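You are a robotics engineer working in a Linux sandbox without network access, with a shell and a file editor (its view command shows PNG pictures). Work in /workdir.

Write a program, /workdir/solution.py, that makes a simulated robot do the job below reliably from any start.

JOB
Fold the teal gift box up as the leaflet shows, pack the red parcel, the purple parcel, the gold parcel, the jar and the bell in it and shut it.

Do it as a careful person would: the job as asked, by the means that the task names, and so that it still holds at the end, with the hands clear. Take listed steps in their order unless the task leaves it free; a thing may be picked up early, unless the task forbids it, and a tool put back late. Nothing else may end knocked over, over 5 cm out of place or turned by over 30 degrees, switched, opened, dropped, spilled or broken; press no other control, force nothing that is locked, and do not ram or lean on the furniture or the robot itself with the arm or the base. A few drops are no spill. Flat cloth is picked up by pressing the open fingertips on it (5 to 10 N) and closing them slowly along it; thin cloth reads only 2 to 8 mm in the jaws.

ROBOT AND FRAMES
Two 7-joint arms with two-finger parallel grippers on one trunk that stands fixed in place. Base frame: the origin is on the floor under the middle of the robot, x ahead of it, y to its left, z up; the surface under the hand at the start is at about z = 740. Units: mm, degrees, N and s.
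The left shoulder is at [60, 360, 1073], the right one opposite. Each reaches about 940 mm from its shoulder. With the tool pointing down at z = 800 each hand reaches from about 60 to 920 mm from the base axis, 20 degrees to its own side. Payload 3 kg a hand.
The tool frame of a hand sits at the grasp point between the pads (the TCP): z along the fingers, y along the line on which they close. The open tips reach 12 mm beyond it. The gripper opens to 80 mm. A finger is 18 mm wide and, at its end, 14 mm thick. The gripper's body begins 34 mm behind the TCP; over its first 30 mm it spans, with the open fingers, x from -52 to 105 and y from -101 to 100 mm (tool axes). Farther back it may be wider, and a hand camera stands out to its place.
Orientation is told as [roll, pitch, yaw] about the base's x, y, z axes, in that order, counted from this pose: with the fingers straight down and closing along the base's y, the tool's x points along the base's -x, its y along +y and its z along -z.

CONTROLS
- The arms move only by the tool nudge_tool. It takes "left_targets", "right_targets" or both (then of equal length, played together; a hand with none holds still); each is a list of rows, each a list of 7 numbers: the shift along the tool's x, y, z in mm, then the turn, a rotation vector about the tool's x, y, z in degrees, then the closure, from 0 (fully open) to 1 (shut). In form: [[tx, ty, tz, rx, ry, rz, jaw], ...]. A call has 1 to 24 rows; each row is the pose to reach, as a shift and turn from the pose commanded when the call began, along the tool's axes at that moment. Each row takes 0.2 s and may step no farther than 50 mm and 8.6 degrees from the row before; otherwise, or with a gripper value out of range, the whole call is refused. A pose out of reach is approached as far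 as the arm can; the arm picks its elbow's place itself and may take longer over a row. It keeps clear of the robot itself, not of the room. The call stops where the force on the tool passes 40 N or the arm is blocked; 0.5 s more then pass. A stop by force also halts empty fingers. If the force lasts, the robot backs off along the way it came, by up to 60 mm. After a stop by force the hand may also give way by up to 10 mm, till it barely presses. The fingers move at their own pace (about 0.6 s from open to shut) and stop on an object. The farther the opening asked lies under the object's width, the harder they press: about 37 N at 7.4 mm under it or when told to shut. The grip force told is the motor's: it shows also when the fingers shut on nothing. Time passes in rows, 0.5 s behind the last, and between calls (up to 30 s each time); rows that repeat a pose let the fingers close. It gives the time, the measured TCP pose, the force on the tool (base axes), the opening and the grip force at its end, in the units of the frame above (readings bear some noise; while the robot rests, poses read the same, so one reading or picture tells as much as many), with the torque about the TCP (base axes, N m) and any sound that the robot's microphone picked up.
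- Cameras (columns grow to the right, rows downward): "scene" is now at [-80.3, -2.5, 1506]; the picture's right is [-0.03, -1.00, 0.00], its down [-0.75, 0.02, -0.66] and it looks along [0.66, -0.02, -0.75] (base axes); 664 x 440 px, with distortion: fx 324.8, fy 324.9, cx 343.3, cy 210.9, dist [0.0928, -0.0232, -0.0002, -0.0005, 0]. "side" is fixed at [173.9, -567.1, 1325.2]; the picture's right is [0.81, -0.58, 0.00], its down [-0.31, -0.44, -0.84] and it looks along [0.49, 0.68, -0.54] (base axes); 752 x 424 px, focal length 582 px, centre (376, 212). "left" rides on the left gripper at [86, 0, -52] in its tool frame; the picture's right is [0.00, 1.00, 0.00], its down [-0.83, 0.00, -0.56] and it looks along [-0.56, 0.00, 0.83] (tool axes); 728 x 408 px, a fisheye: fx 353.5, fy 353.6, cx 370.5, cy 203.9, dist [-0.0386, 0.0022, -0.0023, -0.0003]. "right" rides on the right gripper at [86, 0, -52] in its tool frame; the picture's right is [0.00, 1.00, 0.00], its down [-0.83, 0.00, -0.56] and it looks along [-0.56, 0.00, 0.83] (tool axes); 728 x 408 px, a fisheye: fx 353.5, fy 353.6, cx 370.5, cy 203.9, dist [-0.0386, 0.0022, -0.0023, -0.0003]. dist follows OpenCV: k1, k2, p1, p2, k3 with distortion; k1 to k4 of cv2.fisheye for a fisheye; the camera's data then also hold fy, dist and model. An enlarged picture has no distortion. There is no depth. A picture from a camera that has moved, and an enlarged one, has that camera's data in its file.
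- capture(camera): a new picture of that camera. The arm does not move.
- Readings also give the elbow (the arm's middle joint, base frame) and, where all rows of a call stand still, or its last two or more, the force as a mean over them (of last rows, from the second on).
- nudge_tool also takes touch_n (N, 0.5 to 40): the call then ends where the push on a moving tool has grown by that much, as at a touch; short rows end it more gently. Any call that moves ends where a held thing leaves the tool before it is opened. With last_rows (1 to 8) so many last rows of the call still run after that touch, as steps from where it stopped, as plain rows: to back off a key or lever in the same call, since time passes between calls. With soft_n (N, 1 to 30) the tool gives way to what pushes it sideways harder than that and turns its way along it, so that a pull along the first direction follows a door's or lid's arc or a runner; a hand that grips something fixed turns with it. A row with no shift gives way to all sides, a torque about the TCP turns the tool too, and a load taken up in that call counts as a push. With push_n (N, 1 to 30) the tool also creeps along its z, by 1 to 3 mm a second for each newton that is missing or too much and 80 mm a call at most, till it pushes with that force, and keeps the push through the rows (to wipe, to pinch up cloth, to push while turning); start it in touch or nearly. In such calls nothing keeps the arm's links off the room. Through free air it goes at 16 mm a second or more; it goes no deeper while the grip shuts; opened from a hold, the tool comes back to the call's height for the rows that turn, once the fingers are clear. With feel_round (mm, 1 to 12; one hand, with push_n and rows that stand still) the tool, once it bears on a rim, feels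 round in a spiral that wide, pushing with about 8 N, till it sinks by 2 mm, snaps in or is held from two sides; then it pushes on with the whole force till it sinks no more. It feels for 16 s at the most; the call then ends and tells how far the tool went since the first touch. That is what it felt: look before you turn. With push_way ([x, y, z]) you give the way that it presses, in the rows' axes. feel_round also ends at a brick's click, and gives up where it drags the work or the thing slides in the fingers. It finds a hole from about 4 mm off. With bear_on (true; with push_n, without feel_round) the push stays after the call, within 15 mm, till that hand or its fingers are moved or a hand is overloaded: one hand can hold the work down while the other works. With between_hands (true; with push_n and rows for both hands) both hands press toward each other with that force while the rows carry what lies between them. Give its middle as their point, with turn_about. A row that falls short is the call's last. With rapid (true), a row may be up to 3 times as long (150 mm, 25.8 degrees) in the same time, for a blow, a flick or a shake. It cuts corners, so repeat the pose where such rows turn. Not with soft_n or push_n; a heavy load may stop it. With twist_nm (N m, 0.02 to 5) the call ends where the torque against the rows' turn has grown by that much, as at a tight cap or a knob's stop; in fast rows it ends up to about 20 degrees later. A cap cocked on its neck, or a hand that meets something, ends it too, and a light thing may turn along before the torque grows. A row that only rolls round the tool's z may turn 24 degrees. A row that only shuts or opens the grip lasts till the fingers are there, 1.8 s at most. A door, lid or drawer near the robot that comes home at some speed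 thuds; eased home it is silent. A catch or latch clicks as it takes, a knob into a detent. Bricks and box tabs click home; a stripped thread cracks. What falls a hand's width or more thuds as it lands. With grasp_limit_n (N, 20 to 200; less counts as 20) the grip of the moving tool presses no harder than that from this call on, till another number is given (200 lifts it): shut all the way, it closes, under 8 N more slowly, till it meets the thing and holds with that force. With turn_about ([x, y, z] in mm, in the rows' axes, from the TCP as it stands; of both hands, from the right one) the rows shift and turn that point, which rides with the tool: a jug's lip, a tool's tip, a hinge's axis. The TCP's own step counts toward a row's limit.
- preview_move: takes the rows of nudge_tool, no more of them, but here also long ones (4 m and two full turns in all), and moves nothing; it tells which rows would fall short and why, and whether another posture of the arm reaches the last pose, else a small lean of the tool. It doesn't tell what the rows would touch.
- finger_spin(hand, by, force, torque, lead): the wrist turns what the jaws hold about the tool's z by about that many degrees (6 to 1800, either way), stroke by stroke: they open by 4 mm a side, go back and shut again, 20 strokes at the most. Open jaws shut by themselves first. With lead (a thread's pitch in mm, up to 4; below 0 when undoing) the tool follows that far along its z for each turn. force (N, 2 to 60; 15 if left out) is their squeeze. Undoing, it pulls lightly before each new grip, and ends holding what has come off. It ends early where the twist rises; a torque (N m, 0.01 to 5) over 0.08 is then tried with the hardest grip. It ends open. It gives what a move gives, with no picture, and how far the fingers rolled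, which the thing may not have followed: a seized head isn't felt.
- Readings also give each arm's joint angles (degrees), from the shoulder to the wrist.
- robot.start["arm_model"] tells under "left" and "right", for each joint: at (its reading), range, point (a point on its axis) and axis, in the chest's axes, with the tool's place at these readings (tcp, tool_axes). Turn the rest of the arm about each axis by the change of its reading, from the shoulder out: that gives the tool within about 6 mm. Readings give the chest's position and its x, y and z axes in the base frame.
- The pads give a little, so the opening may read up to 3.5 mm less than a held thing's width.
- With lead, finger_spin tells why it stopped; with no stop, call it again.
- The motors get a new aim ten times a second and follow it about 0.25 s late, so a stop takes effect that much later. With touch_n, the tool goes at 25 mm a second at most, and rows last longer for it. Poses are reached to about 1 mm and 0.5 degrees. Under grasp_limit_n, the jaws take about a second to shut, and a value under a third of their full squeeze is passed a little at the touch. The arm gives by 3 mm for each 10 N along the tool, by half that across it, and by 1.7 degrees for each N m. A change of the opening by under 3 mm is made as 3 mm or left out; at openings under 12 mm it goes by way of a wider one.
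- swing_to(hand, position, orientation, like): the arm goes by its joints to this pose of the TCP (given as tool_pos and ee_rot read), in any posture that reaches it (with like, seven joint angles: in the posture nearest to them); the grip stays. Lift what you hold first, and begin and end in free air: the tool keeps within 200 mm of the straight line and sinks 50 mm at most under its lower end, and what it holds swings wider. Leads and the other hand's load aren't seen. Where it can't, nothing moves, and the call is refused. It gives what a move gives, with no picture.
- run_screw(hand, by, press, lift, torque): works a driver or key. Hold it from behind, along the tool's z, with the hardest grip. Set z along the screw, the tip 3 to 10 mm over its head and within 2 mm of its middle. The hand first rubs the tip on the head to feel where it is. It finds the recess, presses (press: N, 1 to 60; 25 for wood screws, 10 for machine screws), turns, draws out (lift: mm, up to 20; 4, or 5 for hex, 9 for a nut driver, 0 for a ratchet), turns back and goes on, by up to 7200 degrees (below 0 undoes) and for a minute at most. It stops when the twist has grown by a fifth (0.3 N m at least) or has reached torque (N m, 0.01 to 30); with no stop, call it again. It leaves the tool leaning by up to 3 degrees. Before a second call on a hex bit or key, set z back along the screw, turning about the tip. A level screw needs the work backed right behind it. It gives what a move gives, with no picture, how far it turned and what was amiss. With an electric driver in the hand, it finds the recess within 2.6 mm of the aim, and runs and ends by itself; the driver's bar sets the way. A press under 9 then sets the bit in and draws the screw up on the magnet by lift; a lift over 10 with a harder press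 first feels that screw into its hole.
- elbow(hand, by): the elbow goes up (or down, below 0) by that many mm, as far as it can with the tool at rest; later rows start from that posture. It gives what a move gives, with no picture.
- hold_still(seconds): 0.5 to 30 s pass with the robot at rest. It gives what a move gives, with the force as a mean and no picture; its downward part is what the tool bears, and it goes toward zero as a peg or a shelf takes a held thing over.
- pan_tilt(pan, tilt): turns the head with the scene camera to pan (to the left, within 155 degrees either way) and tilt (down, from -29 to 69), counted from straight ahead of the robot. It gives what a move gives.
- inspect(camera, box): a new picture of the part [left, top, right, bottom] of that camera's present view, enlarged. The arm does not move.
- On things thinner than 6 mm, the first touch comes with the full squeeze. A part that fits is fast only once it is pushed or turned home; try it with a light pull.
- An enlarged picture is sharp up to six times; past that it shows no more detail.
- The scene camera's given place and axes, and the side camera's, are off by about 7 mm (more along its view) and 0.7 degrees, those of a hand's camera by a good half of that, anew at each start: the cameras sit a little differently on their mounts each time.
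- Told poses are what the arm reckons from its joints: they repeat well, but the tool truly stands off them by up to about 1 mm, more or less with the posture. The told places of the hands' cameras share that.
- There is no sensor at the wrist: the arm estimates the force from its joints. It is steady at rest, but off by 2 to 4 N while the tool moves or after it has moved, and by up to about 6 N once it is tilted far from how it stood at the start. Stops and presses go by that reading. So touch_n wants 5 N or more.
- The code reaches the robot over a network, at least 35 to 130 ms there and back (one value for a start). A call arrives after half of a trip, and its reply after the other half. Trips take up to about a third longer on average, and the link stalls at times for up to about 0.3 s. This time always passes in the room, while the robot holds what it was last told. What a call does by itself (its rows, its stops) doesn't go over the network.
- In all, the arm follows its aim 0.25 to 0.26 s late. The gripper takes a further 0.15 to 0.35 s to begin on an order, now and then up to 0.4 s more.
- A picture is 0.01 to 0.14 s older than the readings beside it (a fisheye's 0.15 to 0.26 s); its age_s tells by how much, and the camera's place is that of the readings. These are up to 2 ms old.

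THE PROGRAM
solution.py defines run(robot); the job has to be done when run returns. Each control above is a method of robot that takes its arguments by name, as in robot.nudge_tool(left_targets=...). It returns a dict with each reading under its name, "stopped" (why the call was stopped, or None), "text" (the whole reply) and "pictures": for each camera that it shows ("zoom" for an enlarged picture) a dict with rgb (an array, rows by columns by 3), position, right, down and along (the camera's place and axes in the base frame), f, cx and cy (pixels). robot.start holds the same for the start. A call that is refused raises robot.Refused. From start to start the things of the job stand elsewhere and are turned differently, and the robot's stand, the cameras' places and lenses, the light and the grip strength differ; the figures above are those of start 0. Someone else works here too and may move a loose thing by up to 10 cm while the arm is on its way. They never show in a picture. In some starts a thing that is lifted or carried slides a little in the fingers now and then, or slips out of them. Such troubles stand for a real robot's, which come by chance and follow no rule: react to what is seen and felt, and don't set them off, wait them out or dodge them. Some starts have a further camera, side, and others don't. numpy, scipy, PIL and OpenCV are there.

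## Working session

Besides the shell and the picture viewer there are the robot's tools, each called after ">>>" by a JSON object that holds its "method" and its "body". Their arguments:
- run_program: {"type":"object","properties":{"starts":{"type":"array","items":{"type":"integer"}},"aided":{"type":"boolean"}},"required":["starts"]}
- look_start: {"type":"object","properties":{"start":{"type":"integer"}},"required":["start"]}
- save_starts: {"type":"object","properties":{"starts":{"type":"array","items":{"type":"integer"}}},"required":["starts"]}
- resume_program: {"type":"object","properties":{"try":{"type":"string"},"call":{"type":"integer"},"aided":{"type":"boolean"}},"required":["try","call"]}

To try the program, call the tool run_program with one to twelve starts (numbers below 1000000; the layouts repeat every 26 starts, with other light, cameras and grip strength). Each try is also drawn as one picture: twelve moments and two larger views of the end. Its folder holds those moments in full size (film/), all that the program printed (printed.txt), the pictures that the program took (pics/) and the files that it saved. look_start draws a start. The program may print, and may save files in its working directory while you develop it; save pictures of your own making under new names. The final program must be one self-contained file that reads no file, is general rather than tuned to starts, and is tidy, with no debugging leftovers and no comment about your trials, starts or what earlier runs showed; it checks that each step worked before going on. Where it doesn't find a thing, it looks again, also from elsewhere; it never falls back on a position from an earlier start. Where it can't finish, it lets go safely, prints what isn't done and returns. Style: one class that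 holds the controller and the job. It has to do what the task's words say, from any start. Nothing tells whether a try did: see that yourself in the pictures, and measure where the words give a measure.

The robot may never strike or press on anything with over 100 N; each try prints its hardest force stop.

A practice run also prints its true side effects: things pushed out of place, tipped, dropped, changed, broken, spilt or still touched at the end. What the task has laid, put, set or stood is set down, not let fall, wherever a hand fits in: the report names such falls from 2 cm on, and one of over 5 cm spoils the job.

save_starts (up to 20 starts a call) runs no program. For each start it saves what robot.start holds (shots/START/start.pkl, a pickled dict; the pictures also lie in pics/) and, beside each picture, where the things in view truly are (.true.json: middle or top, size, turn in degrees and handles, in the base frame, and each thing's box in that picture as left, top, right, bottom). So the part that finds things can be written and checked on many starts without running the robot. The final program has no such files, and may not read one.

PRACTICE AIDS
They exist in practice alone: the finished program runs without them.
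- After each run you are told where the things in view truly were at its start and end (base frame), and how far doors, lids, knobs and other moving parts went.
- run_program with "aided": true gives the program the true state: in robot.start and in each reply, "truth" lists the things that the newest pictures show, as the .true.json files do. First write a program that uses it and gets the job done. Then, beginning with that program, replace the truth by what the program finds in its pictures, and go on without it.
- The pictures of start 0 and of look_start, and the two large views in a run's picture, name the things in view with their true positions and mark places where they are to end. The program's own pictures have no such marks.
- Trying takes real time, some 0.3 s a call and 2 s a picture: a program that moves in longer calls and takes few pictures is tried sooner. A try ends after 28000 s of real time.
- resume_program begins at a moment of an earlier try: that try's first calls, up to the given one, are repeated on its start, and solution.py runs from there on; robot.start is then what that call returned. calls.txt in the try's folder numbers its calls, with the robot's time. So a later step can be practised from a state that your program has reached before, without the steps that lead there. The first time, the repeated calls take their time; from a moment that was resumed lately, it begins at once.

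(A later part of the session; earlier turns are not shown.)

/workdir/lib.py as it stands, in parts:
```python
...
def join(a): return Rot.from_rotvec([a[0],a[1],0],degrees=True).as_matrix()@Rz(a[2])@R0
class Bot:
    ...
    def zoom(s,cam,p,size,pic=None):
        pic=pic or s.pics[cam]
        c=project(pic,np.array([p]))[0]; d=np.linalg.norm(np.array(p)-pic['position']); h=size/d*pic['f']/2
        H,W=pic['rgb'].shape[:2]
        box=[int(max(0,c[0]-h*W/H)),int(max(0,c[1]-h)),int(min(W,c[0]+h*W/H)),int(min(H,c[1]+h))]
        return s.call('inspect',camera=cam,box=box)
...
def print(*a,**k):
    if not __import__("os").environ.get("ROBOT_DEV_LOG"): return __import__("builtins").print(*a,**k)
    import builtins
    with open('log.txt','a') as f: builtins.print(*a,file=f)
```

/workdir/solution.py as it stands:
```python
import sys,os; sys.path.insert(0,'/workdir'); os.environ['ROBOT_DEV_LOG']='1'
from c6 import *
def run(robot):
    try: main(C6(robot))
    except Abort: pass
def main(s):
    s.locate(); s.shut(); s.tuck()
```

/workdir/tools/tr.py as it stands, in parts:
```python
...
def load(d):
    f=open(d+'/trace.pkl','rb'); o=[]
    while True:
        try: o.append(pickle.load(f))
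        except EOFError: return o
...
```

```bash
cd /workdir && ./q 260 | sed 's/ j\[[^]]*\]//g' | tail -22
sed -n 18,52p c4.py | cut -c1-260; cat mock.py arm.py
```

```text
#2 86: l [-32.5 61.7 204.1] F[-1.1 0.3 0.6] w80.1 | r [-19.4 -88.5 38.9] F[0.7 0.3 0.2] w79.8 || L=5.8 BW=81.8 box[481, 192, 741] y-90.0 t0
#3 130: l [-32.8 -31.4 176.3] F[-0.3 2.1 3.6] w80.1 | r [-19.4 -88.8 39. ] F[ 0.5 -0.4 -0.2] w79.8 || L=39.9 BW=90.6 box[481, 192, 741] y-90.0 t0
#4 off: l [-33. -31.4 176.4] F[-0.9 3.2 2.3] w80.1 | r [241.4 41. 170.6] F[ 1.5 -0. -2.8] w79.8 || RLW=51.5 box[479, 192, 741] y-89.0 t0
#5 corner: l [-32.5 -32.1 176.3] F[-1.6 2.4 2.4] w80.1 | r [111.1 7.2 120.9] F[-1. 2.5 -2.3] w79.8 || RBE=90.1 box[478, 192, 741] y-89.0 t0
#6 L off: l [-199.5 70.4 229.3] F[0. 0.3 0.8] w80.1 | r [111.4 7.5 121.2] F[0.3 1.9 0.1] w79.8 || L=37.8 box[477, 192, 741] y-90.0 t0
#7 corner: l [-108.9 7.4 119. ] F[-2.6 1.4 1.5] w80.1 | r [111.3 7.1 120.8] F[-0.2 1.6 -2.1] w79.8 || LBE=90.0 box[475, 191, 741] y-90.0 t0
#9 89: l [-85.7 2.9 115.4] F[-3.4 1.4 1.4] w80.1 | r [ 86.9 3.3 116.7] F[ 6. 0.8 -2.8] w80.1 || LLW=92.5 RLW=97.5 box[474, 190, 741] y-90.0 t0
#10 157: l [-109.9 -20. 75.9] F[-1.3 -0.1 4.9] w80.1 | r [111.2 -20.6 75.7] F[ 0.8 1.1 -1.5] w79.8 || RLW=86.7 LLW=86.8 L=64.7 box[469, 205, 741] y-91.0 t0
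#11 free: l [-109.8 -20.1 75.7] F[-2.2 0.6 3. ] w80.1 | r [137.3 4.2 132. ] F[-1.8 1.5 -4.3] w79.8 || box[469, 205, 741] y-91.0 t0
#12 hold: l [-96.7 -9.7 75.2] F[-2.3 0.8 2.9] w80.1 | r [ 26.9 -57.3 102.4] F[ 1.8 -0.8 -0.1] w49.8 || L=66.9 box[469, 205, 741] y-91.0 t0
#14 ready: l [15.5 90.7 46. ] F[ 0.5 -1.3 0.6] w80.1 | r [ 27.3 -57.1 101.7] F[ 1.6 0.7 -2.2] w50.1 || box[469, 205, 741] y-91.0 t0
#15 235: l [15.5 89.9 45.9] F[0.5 0.7 0.6] w80.1 | r [ 27.5 -45. 96.8] F[ 2.2 -3.8 -0.3] w50.1 || LF=78.2 box[469, 205, 741] y-91.0 t0
#16 255: l [15.3 89.4 46.2] F[ 0.9 3.1 -0.1] w80.1 | r [ 27.2 -36.3 92.9] F[ 2.7 -6. 1.2] w50.4 || LF=102.6 box[469, 205, 741] y-91.0 t0
#17 270: l [15.4 89.2 46.3] F[1. 3.3 1.1] w80.1 | r [ 27. -31.9 88.8] F[ 2.8 -7. 3.2] w50.4 || LF=114.8 L=68.5 box[469, 205, 741] y-91.0 t0
#19 164: l [15.3 89.1 46.2] F[0.9 3.2 1. ] w80.1 | r [ 26.7 -34.7 79.4] F[-0.1 -2.6 5.7] w50.7 || LF=113.4 L=73.1 RFE=89.6 box[469, 205, 741] y-91.0 t0
#20 168: l [15.3 89. 46.1] F[0.7 3. 1.1] w80.1 | r [ 26.8 -37.2 71.5] F[ 1.3 -2.1 4. ] w51.5 || LF=111.2 L=78.7 box[469, 205, 741] y-91.0 t0
#21 open: l [15.4 87.5 45.8] F[ 0.4 -0.5 0.3] w80.1 | r [ 27.6 -36. 69.3] F[ 0.8 -0.2 1.3] w79.8 || LF=96.3 box[466, 205, 741] y-91.0 t0
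#22 home: l [15.7 88.9 46.1] F[0.8 0.4 1.2] w80.1 | r [ 26.6 -32.1 66.6] F[-0.5 -1.3 5.7] w79.8 || BW=87.7 L=91.9 LF=87.7 RLW=87.4 box[466, 205, 741] y-91.0 t0
#23 held: l [15.6 88.9 46. ] F[0.7 0.6 1.3] w80.1 | r [ 26.6 -32.1 66.4] F[-0.6 -1. 5. ] w79.8 || box[466, 205, 741] y-91.0 t0
#24 R off: l [15.6 88.8 45.7] F[0.8 0.8 0.5] w80.1 | r [ 27.3 -33.2 123.2] F[-1. 0.9 -2.4] w80.1 || box[466, 205, 741] y-91.0 t0
#25 L off: l [ 15.7 119.1 124.1] F[-0.2 -1. 1.2] w80.1 | r [ 27.3 -33.9 122.7] F[-1. 0.6 -1.7] w80.1 || box[466, 205, 741] y-91.0 t0
#26 end: l [ 15.8 119.1 123.6] F[-0.4 -1.2 1.3] w80.1 | r [ 27.4 -33.9 122.7] F[-0.9 0.7 -1.7] w80.1 || box[466, 205, 741] y-91.0 t0
            P,t,n=s.lidframe(b); return s.grip(P(ul,257.5),t,n,-U,a,p,r,w,off)
        s.go('right',wall(14,30),wall(12,0),wall(12,0)); s.show('pinch',['right'])
        s.o[0]=x
        s.go('right',*[tipped(wall(12,0),f) for f in np.linspace(0,tilt,11)[1:]]); s.show('up',['right'])
        s.go('left',s.at((-250,150,250),s.T(150,0),80),tipped(G(0,0,80,75),tilt),tipped(G(0,0,80),tilt),*[tipped(G(0,0,0),tilt)]*3); s.show('flap',['left'])
        fs=np.linspace(tilt,0,11)[1:]
        s.move(right=[tipped(wall(12-(f==0),0),f) for f in fs],left=[tipped(G((tilt-f)*1.3,0,0),f) for f in fs]); s.show('down')
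        s.go('left',*[G(b,0,0) for b in np.linspace(tilt*1.3,94,8)[1:]]); s.show('94',['left'])
        s.call('hold_still',seconds=3)
        s.go('left',*[G(b,0,0) for b in np.linspace(94,b0,7)[1:]]); s.show('rest',['left'])
    def Gf(s,b,a,w,r=19,off=0,p=55,ul=-80):
        s.cam=-1; P,t,n=s.lidframe(b); return s.grip(P(ul,257.5),t,n,-U,a,p,r,w,off)
    def Gw(s,sg,b,a,w,r=17,off=0,p=30):
        v=200-PIN*(r==17)*(w in(0,70)); p-=6
        s.cam=-1; P,t,n=s.lidframe(b); return s.grip(P(sg*116.4,v),sg*U,n,t,a,p,r,w,off)
    def flap(s,b=56,b1=72,top=108):
        G=s.Gf
        s.go('left',*[G(b,a,0) for a in np.linspace(0,top,16)[1:]]); s.show('turned',['left'])
        s.call('hold_still',seconds=3)
        s.go('left',*[G(b,a,0) for a in np.linspace(top,62,7)[1:]],G((b+b1)/2,62,0),G(b1,62,0)); s.show('back',['left'])
        s.go('right',s.wall(11,40),s.wall(11,40),up(s.wall(11,40),70)); s.show('off',['right'])
    def wing(s,sg,b=72,w=0,top=108):
        h=HAND[sg]; G=lambda *a:s.Gw(sg,b,*a)
        s.go(h,up(G(0,70,90),40),G(0,70,55),G(0,70),*[G(0,0)]*3); s.show('pinched',[h])
        if sg>0: s.hemflap(b)
        s.go(h,*[G(a,0) for a in np.linspace(0,top,15)[1:]]); s.show('turned',[h])
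        s.call('hold_still',seconds=2)
        s.go(h,*[G(a,0) for a in np.linspace(top,62,7)[1:]],G(62,30),G(62,30,52),G(30,38,52,0),G(0,38,40,0)); s.show('over',[h])
        s.hem(h,G,w)
    def hem(s,h,G,w):
        s.go(h,*[G(0,38,r,0) for r in (25,18,11,4,-2)]); s.show('90',[h])
        s.go(h,G(0,25,-2,2),G(0,25,-2,6),G(0,25,-3,10),*[G(0,25,r,10) for r in (-9,-16,-23)]); s.show('in',[h])
        s.go(h,G(0,w,-23,9),G(0,w,-23,max(w/2-1.5,4)),G(0,w,-23,max(w/2-1.5,1.5)),soft=True); s.show(f'hem g{s.g(h)}',[h])
    def hemflap(s,b=62,ul=-55):
        h='left'; G=lambda a,w,r=19,off=0,p=35,ul=ul:s.Gf(b,a,w,r,off,p,ul)
"""Kinematic stand-in for the robot: reports reach, joint margins and arm-arm gap."""
from arm import *
import copy,builtins
class Refused(Exception): pass
class Mock:
    Refused=Refused
    def __init__(s,n=0,state=None,quiet=False):
        s.start=pickle.load(open(f'/workdir/shots/{n}/start.pkl','rb')); st=state or s.start
        s.arm={h:Arm(s.start['arm_model'][h],np.array(s.start['chest position'])) for h in ('left','right')}
        s.q={h:np.radians(st[h+'_joint angles']) for h in s.arm}; s.w={h:st[h+'_gripper_width'] for h in s.arm}
        s.cmd={h:(np.array(st[h+'_tool_pos']),rot(st[h+'_ee_rot'])) for h in s.arm}; s.t=0; s.log=[]; s.quiet=quiet; s.tag=''
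        s.start={**s.start,**s.read()}
    def read(s):
        r={'stopped':None,'text':'','time_s':round(s.t,1),'pictures':{}}
        for h in s.arm:
            r.update({h+'_tool_pos':list(s.cmd[h][0]),h+'_ee_rot':list(rpy_of(s.cmd[h][1])),h+'_wrist_force':[0,0,12.],h+'_moment':[0,0,0],h+'_gripper_width':max(2.4,s.w[h]),h+'_grip_force':20.,h+'_joint angles':list(np.degrees(s.q[h])),h+'_elbow':list(s.arm[h].fk(s.q[h])[2][3])})
        return r
    def gap(s): return gap(balls(s.arm['left'].rods(s.q['left'],IN['left'])),balls(s.arm['right'].rods(s.q['right'],IN['right'])))
    def nudge_tool(s,left_targets=None,right_targets=None,**k):
        T={h:t for h,t in (('left',left_targets),('right',right_targets)) if t}; c0=dict(s.cmd); g=999; err=0; lim=(999,''); dq=0
        for i in range(len(next(iter(T.values())))):
            for h,t in T.items():
                p0,R0_=c0[h]; p=p0+R0_@np.array(t[i][:3]); R=R0_@Rot.from_rotvec(t[i][3:6],degrees=True).as_matrix()
                q,e=s.arm[h].ik(s.q[h],p,R); dq=max(dq,np.degrees(abs(q-s.q[h])).max()); s.q[h]=q; s.cmd[h]=(p,R); s.w[h]=80*(1-t[i][6]); err=max(err,e)
                m=np.degrees(np.minimum(q-s.arm[h].rng[:,0],s.arm[h].rng[:,1]-q)); lim=min(lim,(round(m.min()),f'{h[0]}j{m.argmin()+1}'))
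            g=min(g,s.gap()); s.t+=.2
        s.t+=.6; s.log.append((s.tag,round(g),round(err),lim,round(dq)))
        if not s.quiet: builtins.print(f'   mock {len(s.log)} {"".join(h[0] for h in T)} gap {g:.0f} err {err:.0f} lim {lim} dq {dq:.0f}')
        return s.read()
    def __getattr__(s,n): return lambda **k:s.read()
IN={'left':-1,'right':1}
def state(run,i):
    f=open(run+'/trace.pkl','rb'); L=[]
    try:
        while 1: L.append(pickle.load(f))
    except EOFError: pass
    return L[i-1][2]
from lib import *
class Arm:
    def __init__(s,m,chest):
        s.at=np.radians(m['at']); s.rng=np.radians(m['range']); s.pt=np.array(m['point'])+chest; s.ax=np.array(m['axis']); s.ax/=np.linalg.norm(s.ax,axis=1)[:,None]
        s.tcp=np.array(m['tcp'])+chest; s.R=Rot.from_matrix(np.array(m['tool_axes']).T).as_matrix()
        s.K=[np.array([[0,-a[2],a[1]],[a[2],0,-a[0]],[-a[1],a[0],0]]) for a in s.ax]
    def fk(s,q):
        R=np.eye(3); t=np.zeros(3); P=[]; A=[]
        for i in range(7):
            P.append(R@s.pt[i]+t); A.append(R@s.ax[i]); d=q[i]-s.at[i]; K=s.K[i]
            Ri=np.eye(3)+np.sin(d)*K+(1-np.cos(d))*K@K
            t=t+R@(s.pt[i]-Ri@s.pt[i]); R=R@Ri
        return R@s.tcp+t,R@s.R,np.array(P),np.array(A)
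    def ik(s,q,p,R,pull=0.0,home=None):
        q=q.copy()
        for it in range(200):
            t,Rt,P,A=s.fk(q)
            e=np.r_[(p-t)/1000,Rot.from_matrix(R@Rt.T).as_rotvec()*0.3]
            n=np.linalg.norm(e)
            if n<3e-4: break
            J=np.vstack([np.cross(A,t-P).T/1000,A.T*0.3]); e*=min(1,0.04/n)
            Ji=J.T@np.linalg.inv(J@J.T+1e-4*np.eye(6))
            dq=Ji@e
            if pull: dq+=(np.eye(7)-Ji@J)@(home-q)*pull*min(1,n/0.04)
            q=np.clip(q+dq,s.rng[:,0],s.rng[:,1])
        return q,n*1000
    def rods(s,q,inward):
        t,R,P,A=s.fk(q); W=P[4]; f=A[4]*np.sign(A[4]@(W-P[3])); sd=A[5]*inward; z=R[:,2]; x=R[:,0]; y=R[:,1]
        return [(P[0],P[2],65),(P[3]-55*A[3],P[3]+55*A[3],60),(W-350*f,W-190*f,58),(W-180*f+55*sd,W+95*sd,38),(W-5*sd,W+80*sd,52),(W,t-207*z,52),
                (t-250*z,t-150*z,47),(t-128*z-55*y,t-128*z+55*y,42),(t-62*z-78*y,t-62*z+78*y,30),(t-92*z-75*y,t-92*z+75*y,33),
                (t-60*z+90*x,t-100*z+30*x,22),(t-60*z-36*x,t-60*z-36*x,25),(t-10*z-48*y,t-10*z+48*y,20)]
def balls(rods):
    C=[];r=[]
    for a,b,q in rods:
        n=int(np.linalg.norm(b-a)/25)+2; C.append(np.linspace(a,b,n)); r+=[q]*n
    return np.vstack(C),np.array(r)
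def gap(A,B):
    return (np.linalg.norm(A[0][:,None]-B[0][None],axis=2)-A[1][:,None]-B[1][None]).min()
```

View /workdir/runs/073_start0/film.png

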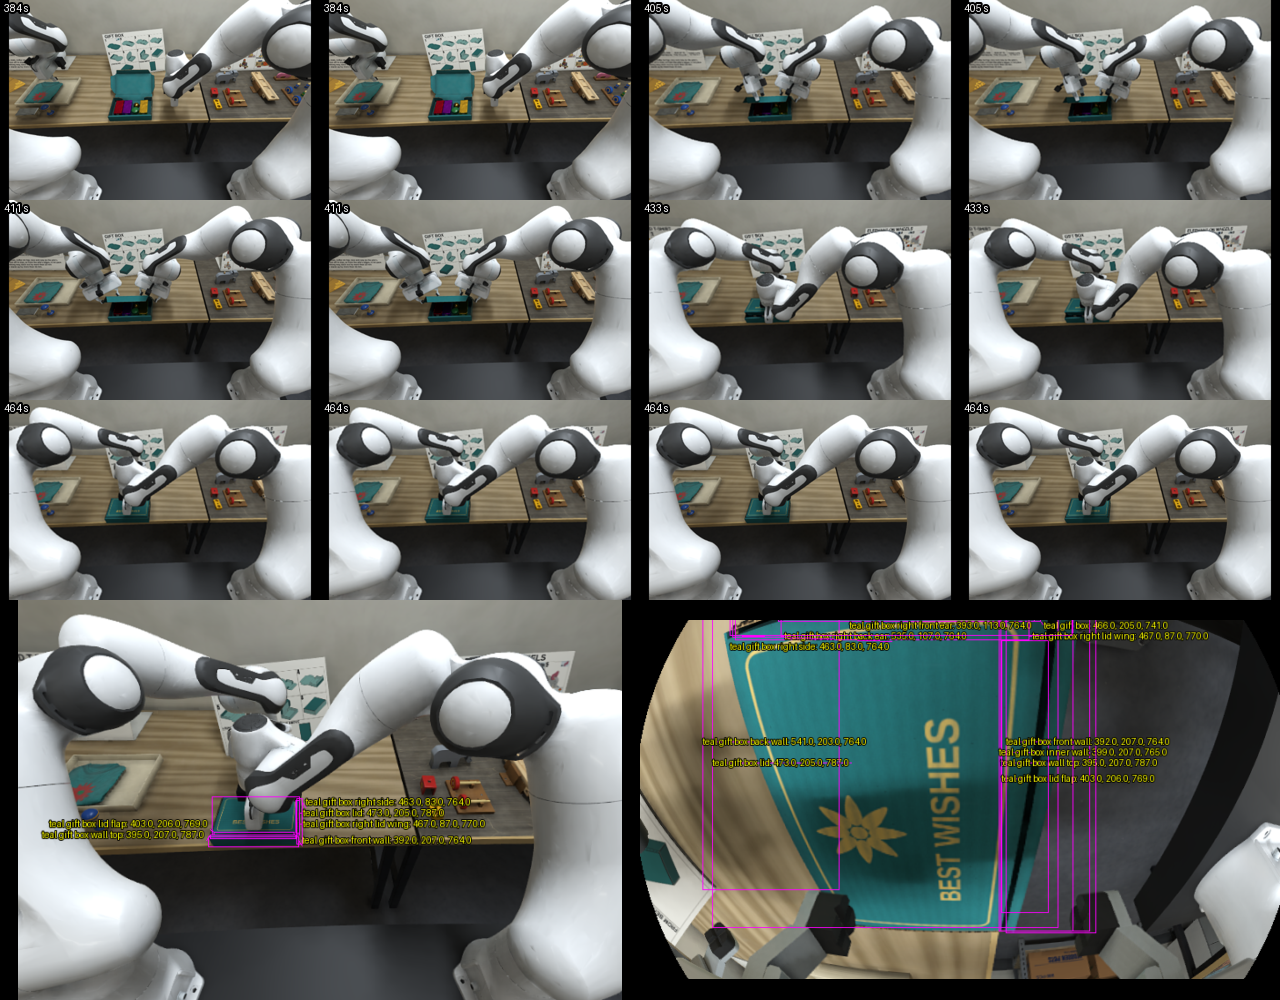

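```bash
cd /workdir && ls runs/073_start0 runs/073_start0/pics | head -40; cat tools/summ.py tools/ortho.py; python - <<'E'
import json,glob,pickle,numpy as np
E=json.load(open('tools/edge.json'))
print(E if len(str(E))<600 else str(E)[:600])
for n in range(26):
    T={}
    for f in glob.glob(f'shots/{n}/pics/*.true.json'):
        for t in json.load(open(f))['things']: T[t['name']]=t
    b=T['teal gift box']; st=pickle.load(open(f'shots/{n}/start.pkl','rb'))
    print(n,b['centre'],b['yaw'],' '.join(f"{k[:1]}{T[k]['centre'][0]},{T[k]['centre'][1]}" for k in ('red parcel','purple parcel','gold parcel','jar','bell') if k in T),np.round(st['chest position']),'side' in st['pictures'])
E
```

```text
runs/073_start0:
calls.txt
film
film.png
log.txt
pics
printed.txt
solution.py
trace.pkl

runs/073_start0/pics:
205_scene.json
205_scene.png
215_zoom.json
215_zoom.png
226_zoom.json
226_zoom.png
import json,pickle,glob,os
for s in range(26):
    th={}
    for f in glob.glob(f'shots/{s}/pics/*.true.json'):
        for t in json.load(open(f))['things']: th[t['name']]=t
    st=pickle.load(open(f'shots/{s}/start.pkl','rb'))
    print('==',s,st['left_tool_pos'],st['right_tool_pos'],st['chest position'],st['head pan, tilt'],list(st['pictures']))
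    for n,t in th.items():
        if any(k in n for k in ['gift','parcel','jar','bell']):
            if 'moves' in t:
                if s<3: print('   ',n,t['centre'],t.get('pivot'),t.get('axis'),t.get('handles'))
            else: print('   ',n,t.get('centre',t.get('top')),t['size'],t['yaw'],t.get('foot_top_z'))
    print('    others:',[(n,t.get('centre')) for n,t in th.items() if not any(k in n for k in ['gift','parcel','jar','bell'])])
import sys; sys.path.insert(0,'/workdir')
from lib import *
import glob
def ortho(pic,o,yaw,ur,vr,sc,z=743):
    us=np.arange(ur[1],ur[0],-1/sc); vs=np.arange(vr[1],vr[0],-1/sc)
    U,Vv=np.meshgrid(us,vs,indexing='ij')
    P=np.stack([U,Vv,0*U],-1)@Rz(yaw).T+V(o[0],o[1],z)
    px=project(pic,P).astype(np.float32)
    return cv2.remap(pic['rgb'],px[...,0],px[...,1],cv2.INTER_LINEAR)
def grid(im,ur,vr,sc,st=20):
    im=im.copy()
    for u in range(int(np.ceil(ur[0]/st))*st,ur[1],st):
        y=int((ur[1]-u)*sc); cv2.line(im,(0,y),(12,y),(255,255,0),1); cv2.putText(im,str(u),(14,y+4),0,.4,(255,255,0),1)
    for v in range(int(np.ceil(vr[0]/st))*st,vr[1],st):
        x=int((vr[1]-v)*sc); cv2.line(im,(x,0),(x,12),(255,255,0),1); cv2.putText(im,str(v),(x-10,24),0,.4,(255,255,0),1)
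    return im
{'0': 396.0, '1': 449.0, '2': 351.0, '3': 297.0, '4': 378.0, '5': 389.0, '6': 387.0, '7': 491.0, '8': 440.0, '9': 408.0, '10': 394.0, '11': 448.0, '12': 387.0, '13': 211.0, '14': 387.0, '15': 449.0, '16': 356.0, '17': 446.0, '18': 445.0, '19': 486.0, '20': 548.0, '21': 428.0, '22': 398.0, '23': 400.0, '24': 385.0, '25': 341.0}
0 [568.0, 123.0, 741.0] 4.0 r501.0,-100.0 p614.0,-102.0 g708.0,-207.0 j551.0,-200.0 b725.0,-69.0 [  -0.   -0. 1073.] True
1 [667.0, 306.0, 741.0] 4.0 r556.0,25.0 p682.0,33.0 g867.0,-4.0 j763.0,-117.0 b545.0,-74.0 [   0.    0. 1073.] True
2 [532.0, 159.0, 741.0] 18.0 r470.0,-79.0 p808.0,-160.0 g656.0,-165.0 j466.0,-269.0 b437.0,-186.0 [  -0.    0. 1073.] True
3 [545.0, 219.0, 741.0] 3.0 r388.0,-72.0 p519.0,-70.0 g682.0,-67.0 j721.0,-166.0 b488.0,-191.0 [   0.   -0. 1073.] True
4 [588.0, 320.0, 741.0] -1.0 r481.0,-34.0 p633.0,-62.0 g603.0,37.0 j593.0,-154.0 b761.0,-71.0 [  -0.    0. 1073.] True
5 [567.0, 217.0, 741.0] 20.0 r529.0,-145.0 p636.0,-83.0 g775.0,-158.0 j431.0,-193.0 b480.0,-26.0 [  -0.    0. 1073.] True
6 [618.0, 169.0, 741.0] 3.0 r604.0,-206.0 p589.0,-71.0 g847.0,-56.0 j496.0,-165.0 b738.0,-137.0 [   0.   -0. 1073.] True
7 [666.0, 207.0, 741.0] -28.0 r825.0,-292.0 p653.0,-138.0 g894.0,-152.0 j559.0,-95.0 b614.0,-244.0 [   0.   -0. 1073.] True
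8 [702.0, 175.0, 741.0] 4.0 r621.0,-204.0 p520.0,-185.0 g752.0,-160.0 j600.0,-60.0 b843.0,-145.0 [  -0.    0. 1073.] True
9 [598.0, 191.0, 741.0] 27.0 r555.0,-41.0 p666.0,-168.0 g444.0,-98.0 j757.0,-212.0 b558.0,-177.0 [  -0.    0. 1073.] True
10 [603.0, 225.0, 741.0] 27.0 r748.0,-289.0 p605.0,-95.0 g742.0,-109.0 j483.0,-126.0 b486.0,-238.0 [   0.   -0. 1073.] True
11 [643.0, 151.0, 741.0] 8.0 r519.0,-153.0 p649.0,-58.0 g903.0,-130.0 j765.0,-83.0 b681.0,-208.0 [  -0.    0. 1073.] True
12 [601.0, 323.0, 741.0] 14.0 r496.0,24.0 p595.0,-87.0 g774.0,47.0 j817.0,-78.0 b698.0,-48.0 [   0.   -0. 1073.] True
13 [402.0, 179.0, 741.0] 19.0 r299.0,-54.0 p625.0,-159.0 g253.0,-198.0 j460.0,-80.0 b456.0,-173.0 [   0.    0. 1073.] True
14 [557.0, 154.0, 741.0] 14.0 r775.0,-287.0 p591.0,-122.0 g717.0,-150.0 j520.0,-267.0 b820.0,-150.0 [  -0.   -0. 1073.] True
15 [712.0, 212.0, 741.0] 17.0 r594.0,-11.0 p690.0,-199.0 g812.0,-119.0 j731.0,-17.0 b603.0,-94.0 [  -0.    0. 1073.] True
16 [494.0, 215.0, 741.0] -5.0 r560.0,-41.0 p629.0,-195.0 g670.0,-65.0 j416.0,-87.0 b771.0,-152.0 [  -0.    0. 1073.] True
17 [674.0, 111.0, 741.0] 7.0 r553.0,-191.0 p681.0,-176.0 g566.0,-303.0 j681.0,-283.0 b788.0,-197.0 [  -0.    0. 1073.] True
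18 [629.0, 172.0, 741.0] 28.0 r530.0,-164.0 p652.0,-197.0 g758.0,-132.0 j757.0,-26.0 b772.0,-255.0 [  -0.   -0. 1073.] True
19 [709.0, 256.0, 741.0] 23.0 r593.0,-125.0 p686.0,-49.0 g787.0,-179.0 j781.0,-78.0 b578.0,6.0 [   0.   -0. 1073.] True
20 [716.0, 222.0, 741.0] -1.0 r679.0,-84.0 p697.0,-227.0 g885.0,-185.0 j613.0,-191.0 b778.0,-214.0 [  -0.   -0. 1073.] True
21 [656.0, 169.0, 741.0] -29.0 r548.0,-86.0 p646.0,-215.0 g792.0,-71.0 j526.0,-219.0 b684.0,-89.0 [   0.    0. 1073.] True
22 [624.0, 137.0, 741.0] 13.0 r517.0,-176.0 p592.0,-138.0 g789.0,-227.0 j443.0,-190.0 b695.0,-138.0 [  -0.   -0. 1073.] True
23 [633.0, 214.0, 741.0] 22.0 r582.0,-161.0 p603.0,-67.0 g734.0,-91.0 j815.0,-199.0 b481.0,-179.0 [  -0.   -0. 1073.] True
24 [567.0, 182.0, 741.0] 1.0 r500.0,-109.0 p672.0,-56.0 g770.0,-175.0 j616.0,-144.0 b605.0,-213.0 [  -0.    0. 1073.] True
25 [573.0, 236.0, 741.0] -13.0 r411.0,-97.0 p515.0,-11.0 g564.0,-154.0 j398.0,36.0 b708.0,-40.0 [   0.    0. 1073.] True
```

View /workdir/view/ortho.png

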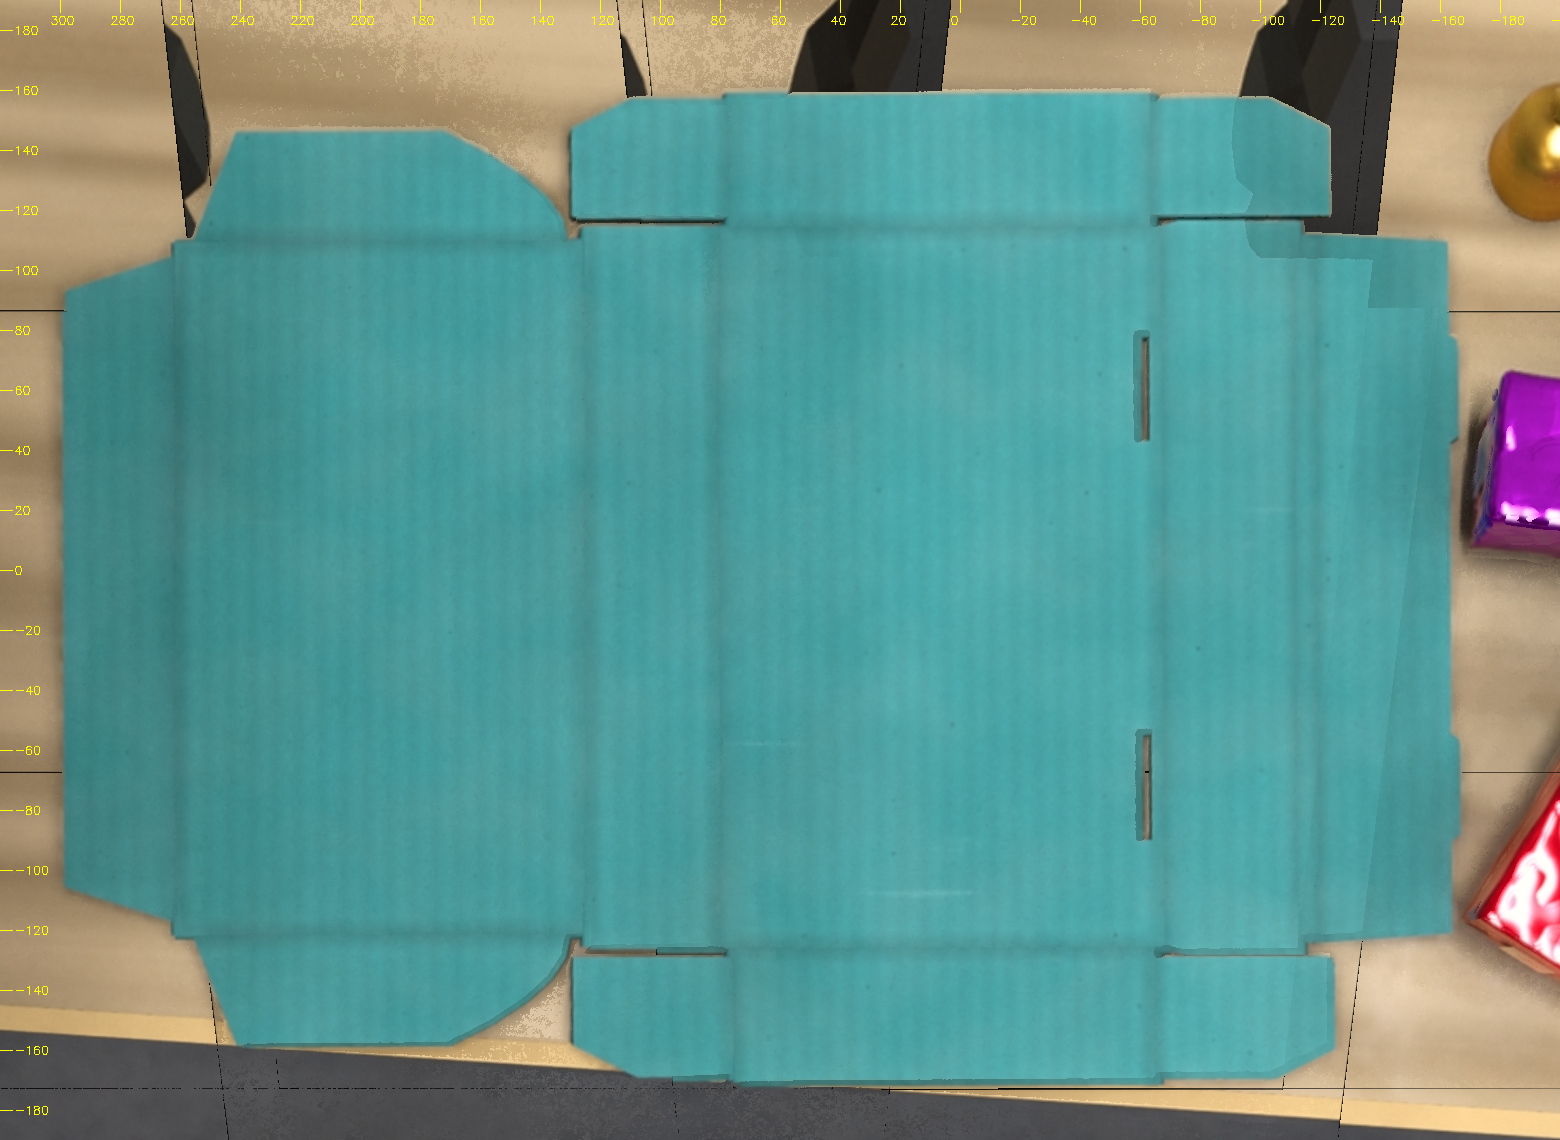

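View /workdir/view/all.png

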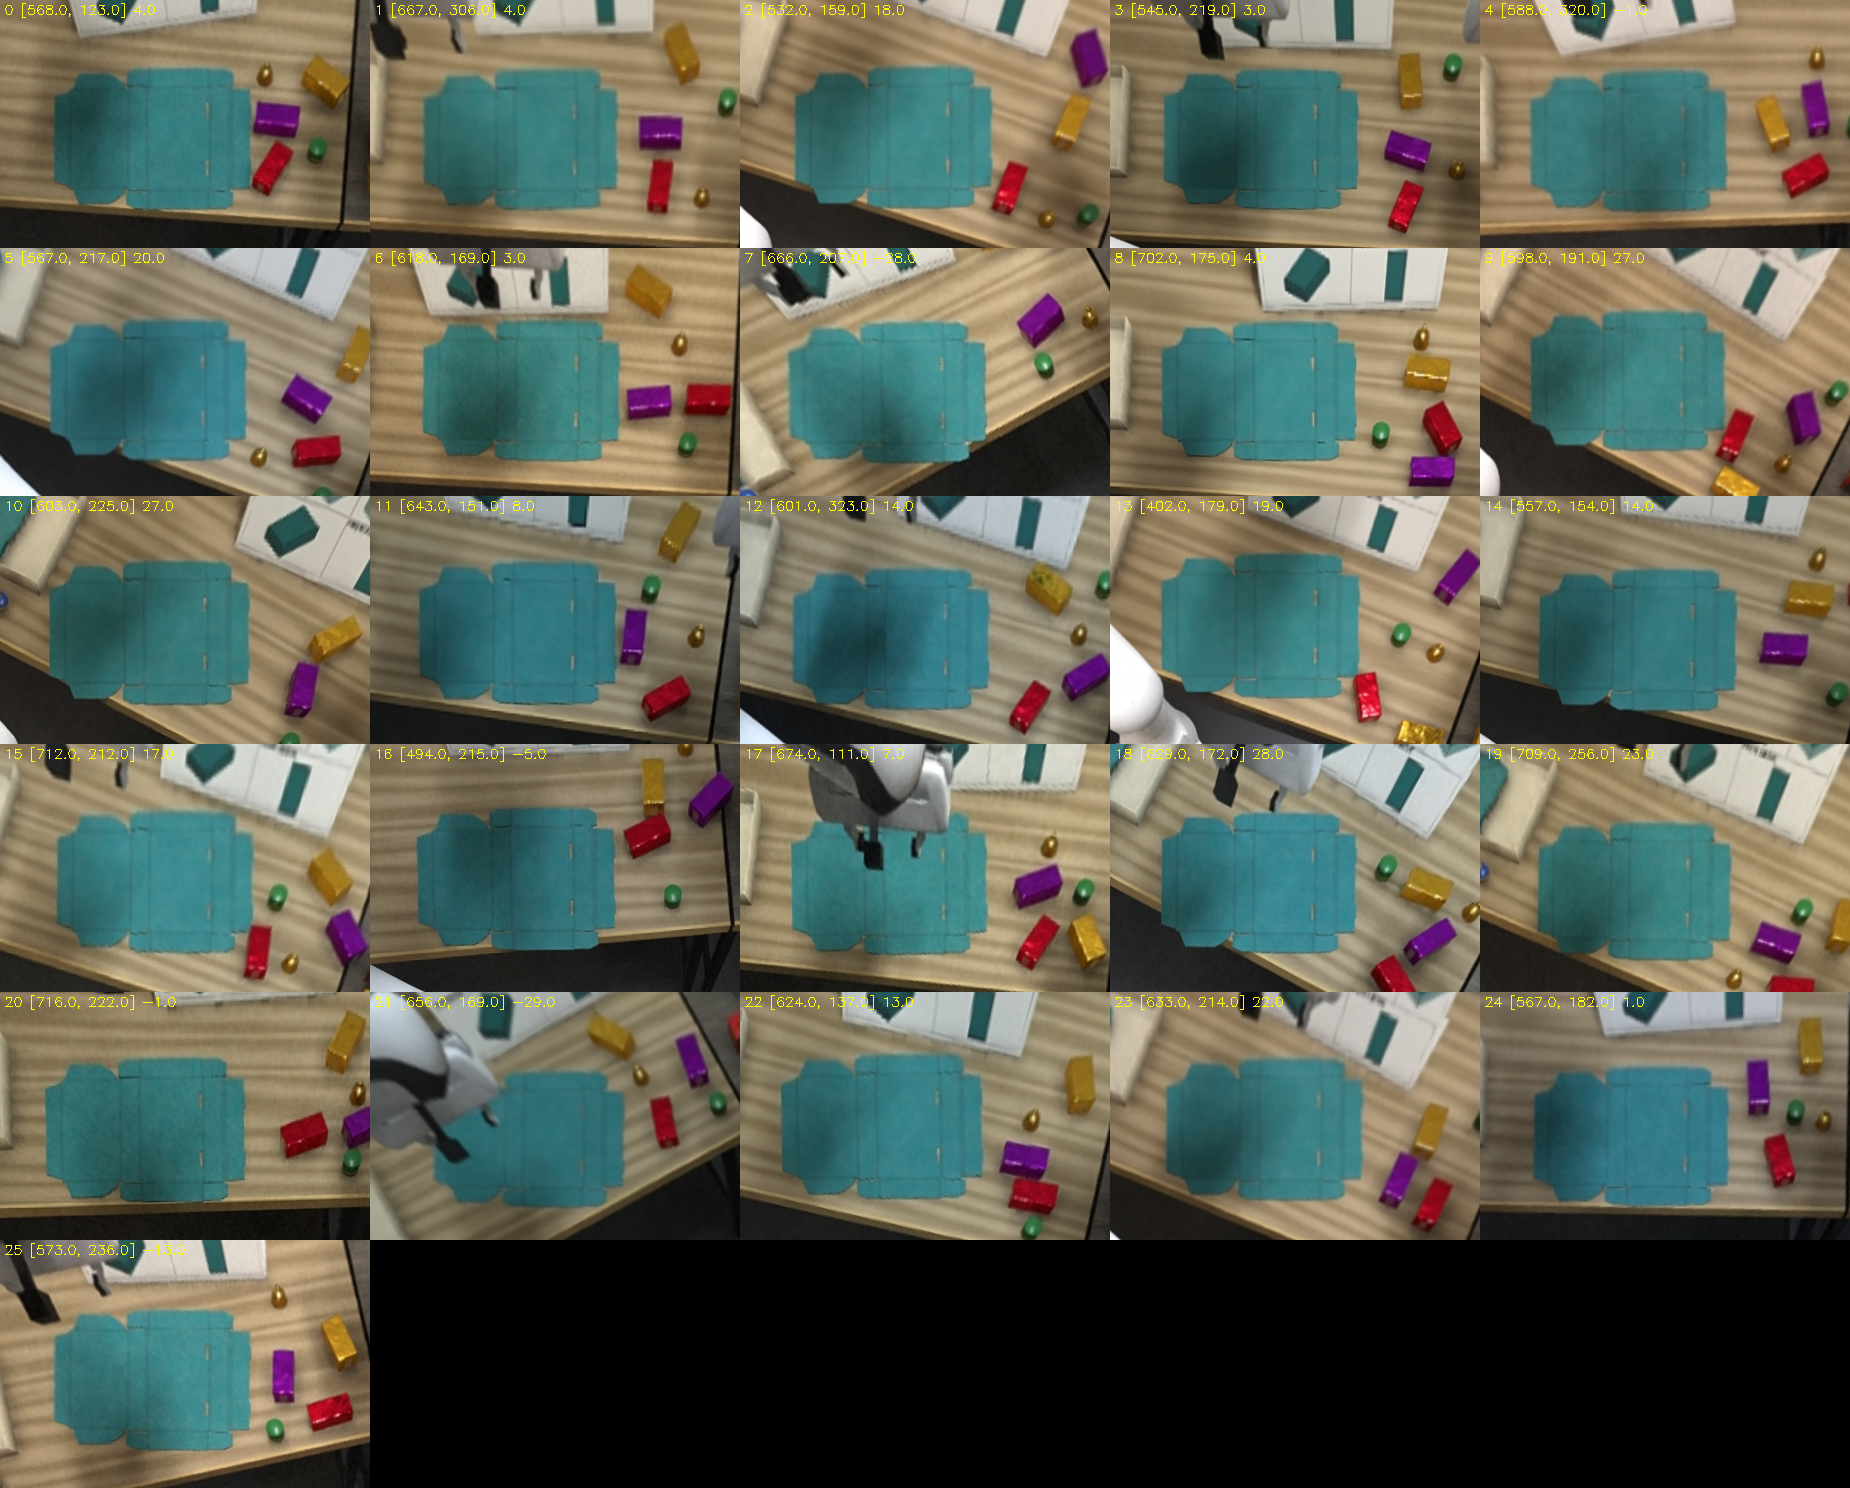

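```bash
cd /workdir && cat runs/073_start0/pics/215_zoom.json; echo; cat runs/073_start0/pics/205_scene.json; echo; cat shots/0/pics/000_left.json; echo; for r in 044 045 048 050 064; do echo $r; cat runs/${r}_start0/solution.py | sed -n 5,40p; ls runs/${r}_start0/pics | grep png | tr '\n' ' '; done; ls runs | grep 044; python - <<'E'
import cv2,glob,numpy as np
fs=sorted(glob.glob('/workdir/runs/048_start0/pics/*.png'))[-1:]+sorted(glob.glob('/workdir/runs/073_start0/pics/*zoom.png'))+sorted(glob.glob('/workdir/runs/063_start0/pics/*left.png'))[:1]
ims=[cv2.resize(cv2.imread(f),(752,424)) for f in fs]
while len(ims)<4: ims.append(ims[0]*0)
cv2.imwrite('/workdir/view/m.png',np.vstack([np.hstack(ims[:2]),np.hstack(ims[2:4])]))
E
```

```text
{"position": [173.9, -567.1, 1325.2], "right": [0.8135, -0.5815, 0.0], "down": [-0.3144, -0.4399, -0.8412], "along": [0.4892, 0.6844, -0.5407], "f": 2572.6, "cx": 1038.5, "cy": 132.5, "age_s": 0.02}
{"position": [-80.3, -2.5, 1506.0], "right": [-0.0298, -0.9996, 0.0], "down": [-0.7493, 0.0223, -0.6619], "along": [0.6616, -0.0197, -0.7496], "f": 324.8, "cx": 343.3, "cy": 210.9, "fy": 324.9, "dist": [0.0928, -0.0232, -0.0002, -0.0005, 0], "model": "radial", "age_s": 0.048}
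{"position": [559.7, 238.2, 1040.2], "right": [-0.0011, 1.0, 0.0007], "down": [0.8276, 0.0005, 0.5614], "along": [0.5614, 0.0012, -0.8276], "f": 353.5, "cx": 370.5, "cy": 203.9, "fy": 353.6, "dist": [-0.0386, 0.0022, -0.0023, -0.0003], "model": "fisheye", "age_s": 0.178}
044
    except Abort: pass
def main(s):
    s.locate(); first=abs(s.o[0]-568)<3
    s.lift_side('left',-1,-90)
    if not first or s.wd('left')<1: return
    s.drag('left',[V(510,180,0),V(490,195,-30),V(475,205,-60),V(480,190,-90)]); s.let_go('left',-1); s.locate()
    s.go('left',s.at((-200,0,150),s.T(0),50))
    s.lift_side('right',1,90); s.let_go('right',1); s.locate()
    s.press('left',-55,15,0); s.locate()
    s.side('right',1,s.ang('right side'),-20); s.locate()
    s.ear(1,-1); s.locate(); s.ear(1,1); s.locate()
    s.rise('left',70); s.go('left',s.at((-170,0,110),s.T(90),0))
    s.press('right',55,0,180); s.locate()
    s.side('left',-1,s.ang('left side'),-20); s.locate()
    s.ear(-1,1); s.locate(); s.ear(-1,-1); s.locate(); s.look()
    s.rise('right',100); s.sync('right')
    s.move(right=[s.at((120,-150,130),s.T(180),80)],left=[s.at((-80,30,120),s.T(-60),40)]); s.locate()
    s.press('left',-55,40,-60,lean=0,w=40); s.locate()
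    s.front(); s.locate(); s.roll(); s.look()
000_left.png 000_right.png 000_scene.png 000_side.png 045
    except Abort: pass
def main(s):
    s.locate(); s.cmd['left']=(s.pos('left')-UP*6,s.R('left')); s.jaw['left']=J(50); s.jaw['right']=1
    s.ear(1,-1); s.locate(); s.ear(1,1); s.locate()
    s.rise('left',70); s.go('left',s.at((-170,0,110),s.T(90),0))
    s.press('right',55,0,180); s.locate()
    s.side('left',-1,s.ang('left side'),-20); s.locate()
    s.ear(-1,1); s.locate(); s.ear(-1,-1); s.locate(); s.look()
    s.rise('right',100); s.sync('right')
    s.move(right=[s.at((120,-150,130),s.T(180),80)],left=[s.at((-80,30,120),s.T(-60),40)]); s.locate()
    s.press('left',-55,40,-60,lean=0,w=40); s.locate()
    s.front(); s.locate(); s.roll(); s.look()
085_zoom.png 048
    except Abort: pass
def main(s):
    s.locate(); s.cmd['left']=(s.pos('left')-UP*6,s.R('left')); s.jaw['left']=J(50)
    s.side('right',1,59,-20); s.locate()
    s.ear(1,-1); s.locate(); s.ear(1,1); s.locate()
    s.rise('left',70); s.go('left',s.at((-170,0,110),s.T(90),0))
    s.press('right',55,0,180); s.locate()
    s.side('left',-1,59,-20); s.locate()
    s.ear(-1,1); s.locate(); s.ear(-1,-1); s.locate(); s.look()
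    s.rise('right',100); s.sync('right')
    s.move(right=[s.at((120,-150,130),s.T(180),80)],left=[s.at((-80,30,120),s.T(0),80)]); s.locate()
    s.press('left',-55,82,0,lean=-10,w=80,depth=8); s.locate()
    s.front(30,lean=-14); s.locate(); s.look((0,-70,20),120); s.roll(30,lean=-14); s.look()
086_zoom.png 094_zoom.png 101_zoom.png 108_zoom.png 050
    except Abort: pass
def main(s):
    s.locate(); s.jaw['right']=J(37); h='right'
    s.rise('left',90); s.go('left',s.at((-220,60,140),s.T(0),80))
    P=lambda w,z,wc=None,t=0,lean=0,u=30:s.at((u,-75.5+w/2,z),turn((1,0,0),t)@s.T(180,lean),w if wc is None else wc,(0,0,12))
    def show(t): s.show(f'{t} g{s.g(h)}',[h]); print([l for l in s.last['text'].split('\n') if 'click' in l or 'ound' in l])
    s.go(h,P(37,21),P(33,17,30),P(30,14),P(27,13,23),P(24,12,23),P(23,12)); show('23')
    s.go(h,P(20,12,0),P(18,12,0),P(18,12,0),P(18,12,0),grasp_limit_n=20); show('lim20')
    w=s.wd(h)
    s.go(h,P(w,15,0),P(w-1,18,0)); show('lift')
    for t in (12,-12,12,-12,0):
        if s.wd(h)<11: break
        s.go(h,P(s.wd(h),14,0,t),turn=6); show(f't{t}')
    if s.wd(h)>11:
        s.go(h,P(w,12,s.wd(h)+1),P(w-3,12,0),P(w-5,12,0),P(10,12,0),grasp_limit_n=200); show('full')
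    s.go(h,P(10,12,6.5),P(10,12,6.5),grasp_limit_n=200); show('ease')
    s.go(h,P(10,2,6.5),step=2); show('down')
    s.go(h,P(10,4,6.5,0,8),P(10,4,6.5,0,14),P(10,1,6.5,0,16),turn=3,step=2,soft=True); show('palm')
    s.go(h,P(10,5,12.5,0,14)); show('12')
    s.go(h,P(10,12,30,0,0)); show('open'); s.look((0,-70,20),120)
122_zoom.png 064
    except Abort: pass
def main(s):
    s.locate(); s.lid()
    s.move(left=[s.at((-330,60,260),s.T(0,0),80)],right=[(V(560,-100,960),Rz(0)@R0,0)]); s.locate()
    s.pack(); s.call('capture',camera='scene')
    s.move(left=[s.at((-150,200,260),s.T(0,-15),80)],right=[s.at((220,-70,150),s.T(180,-40),36)]); s.show('staged')
124_zoom.png 193_scene.png 044_start0
044_start16
```

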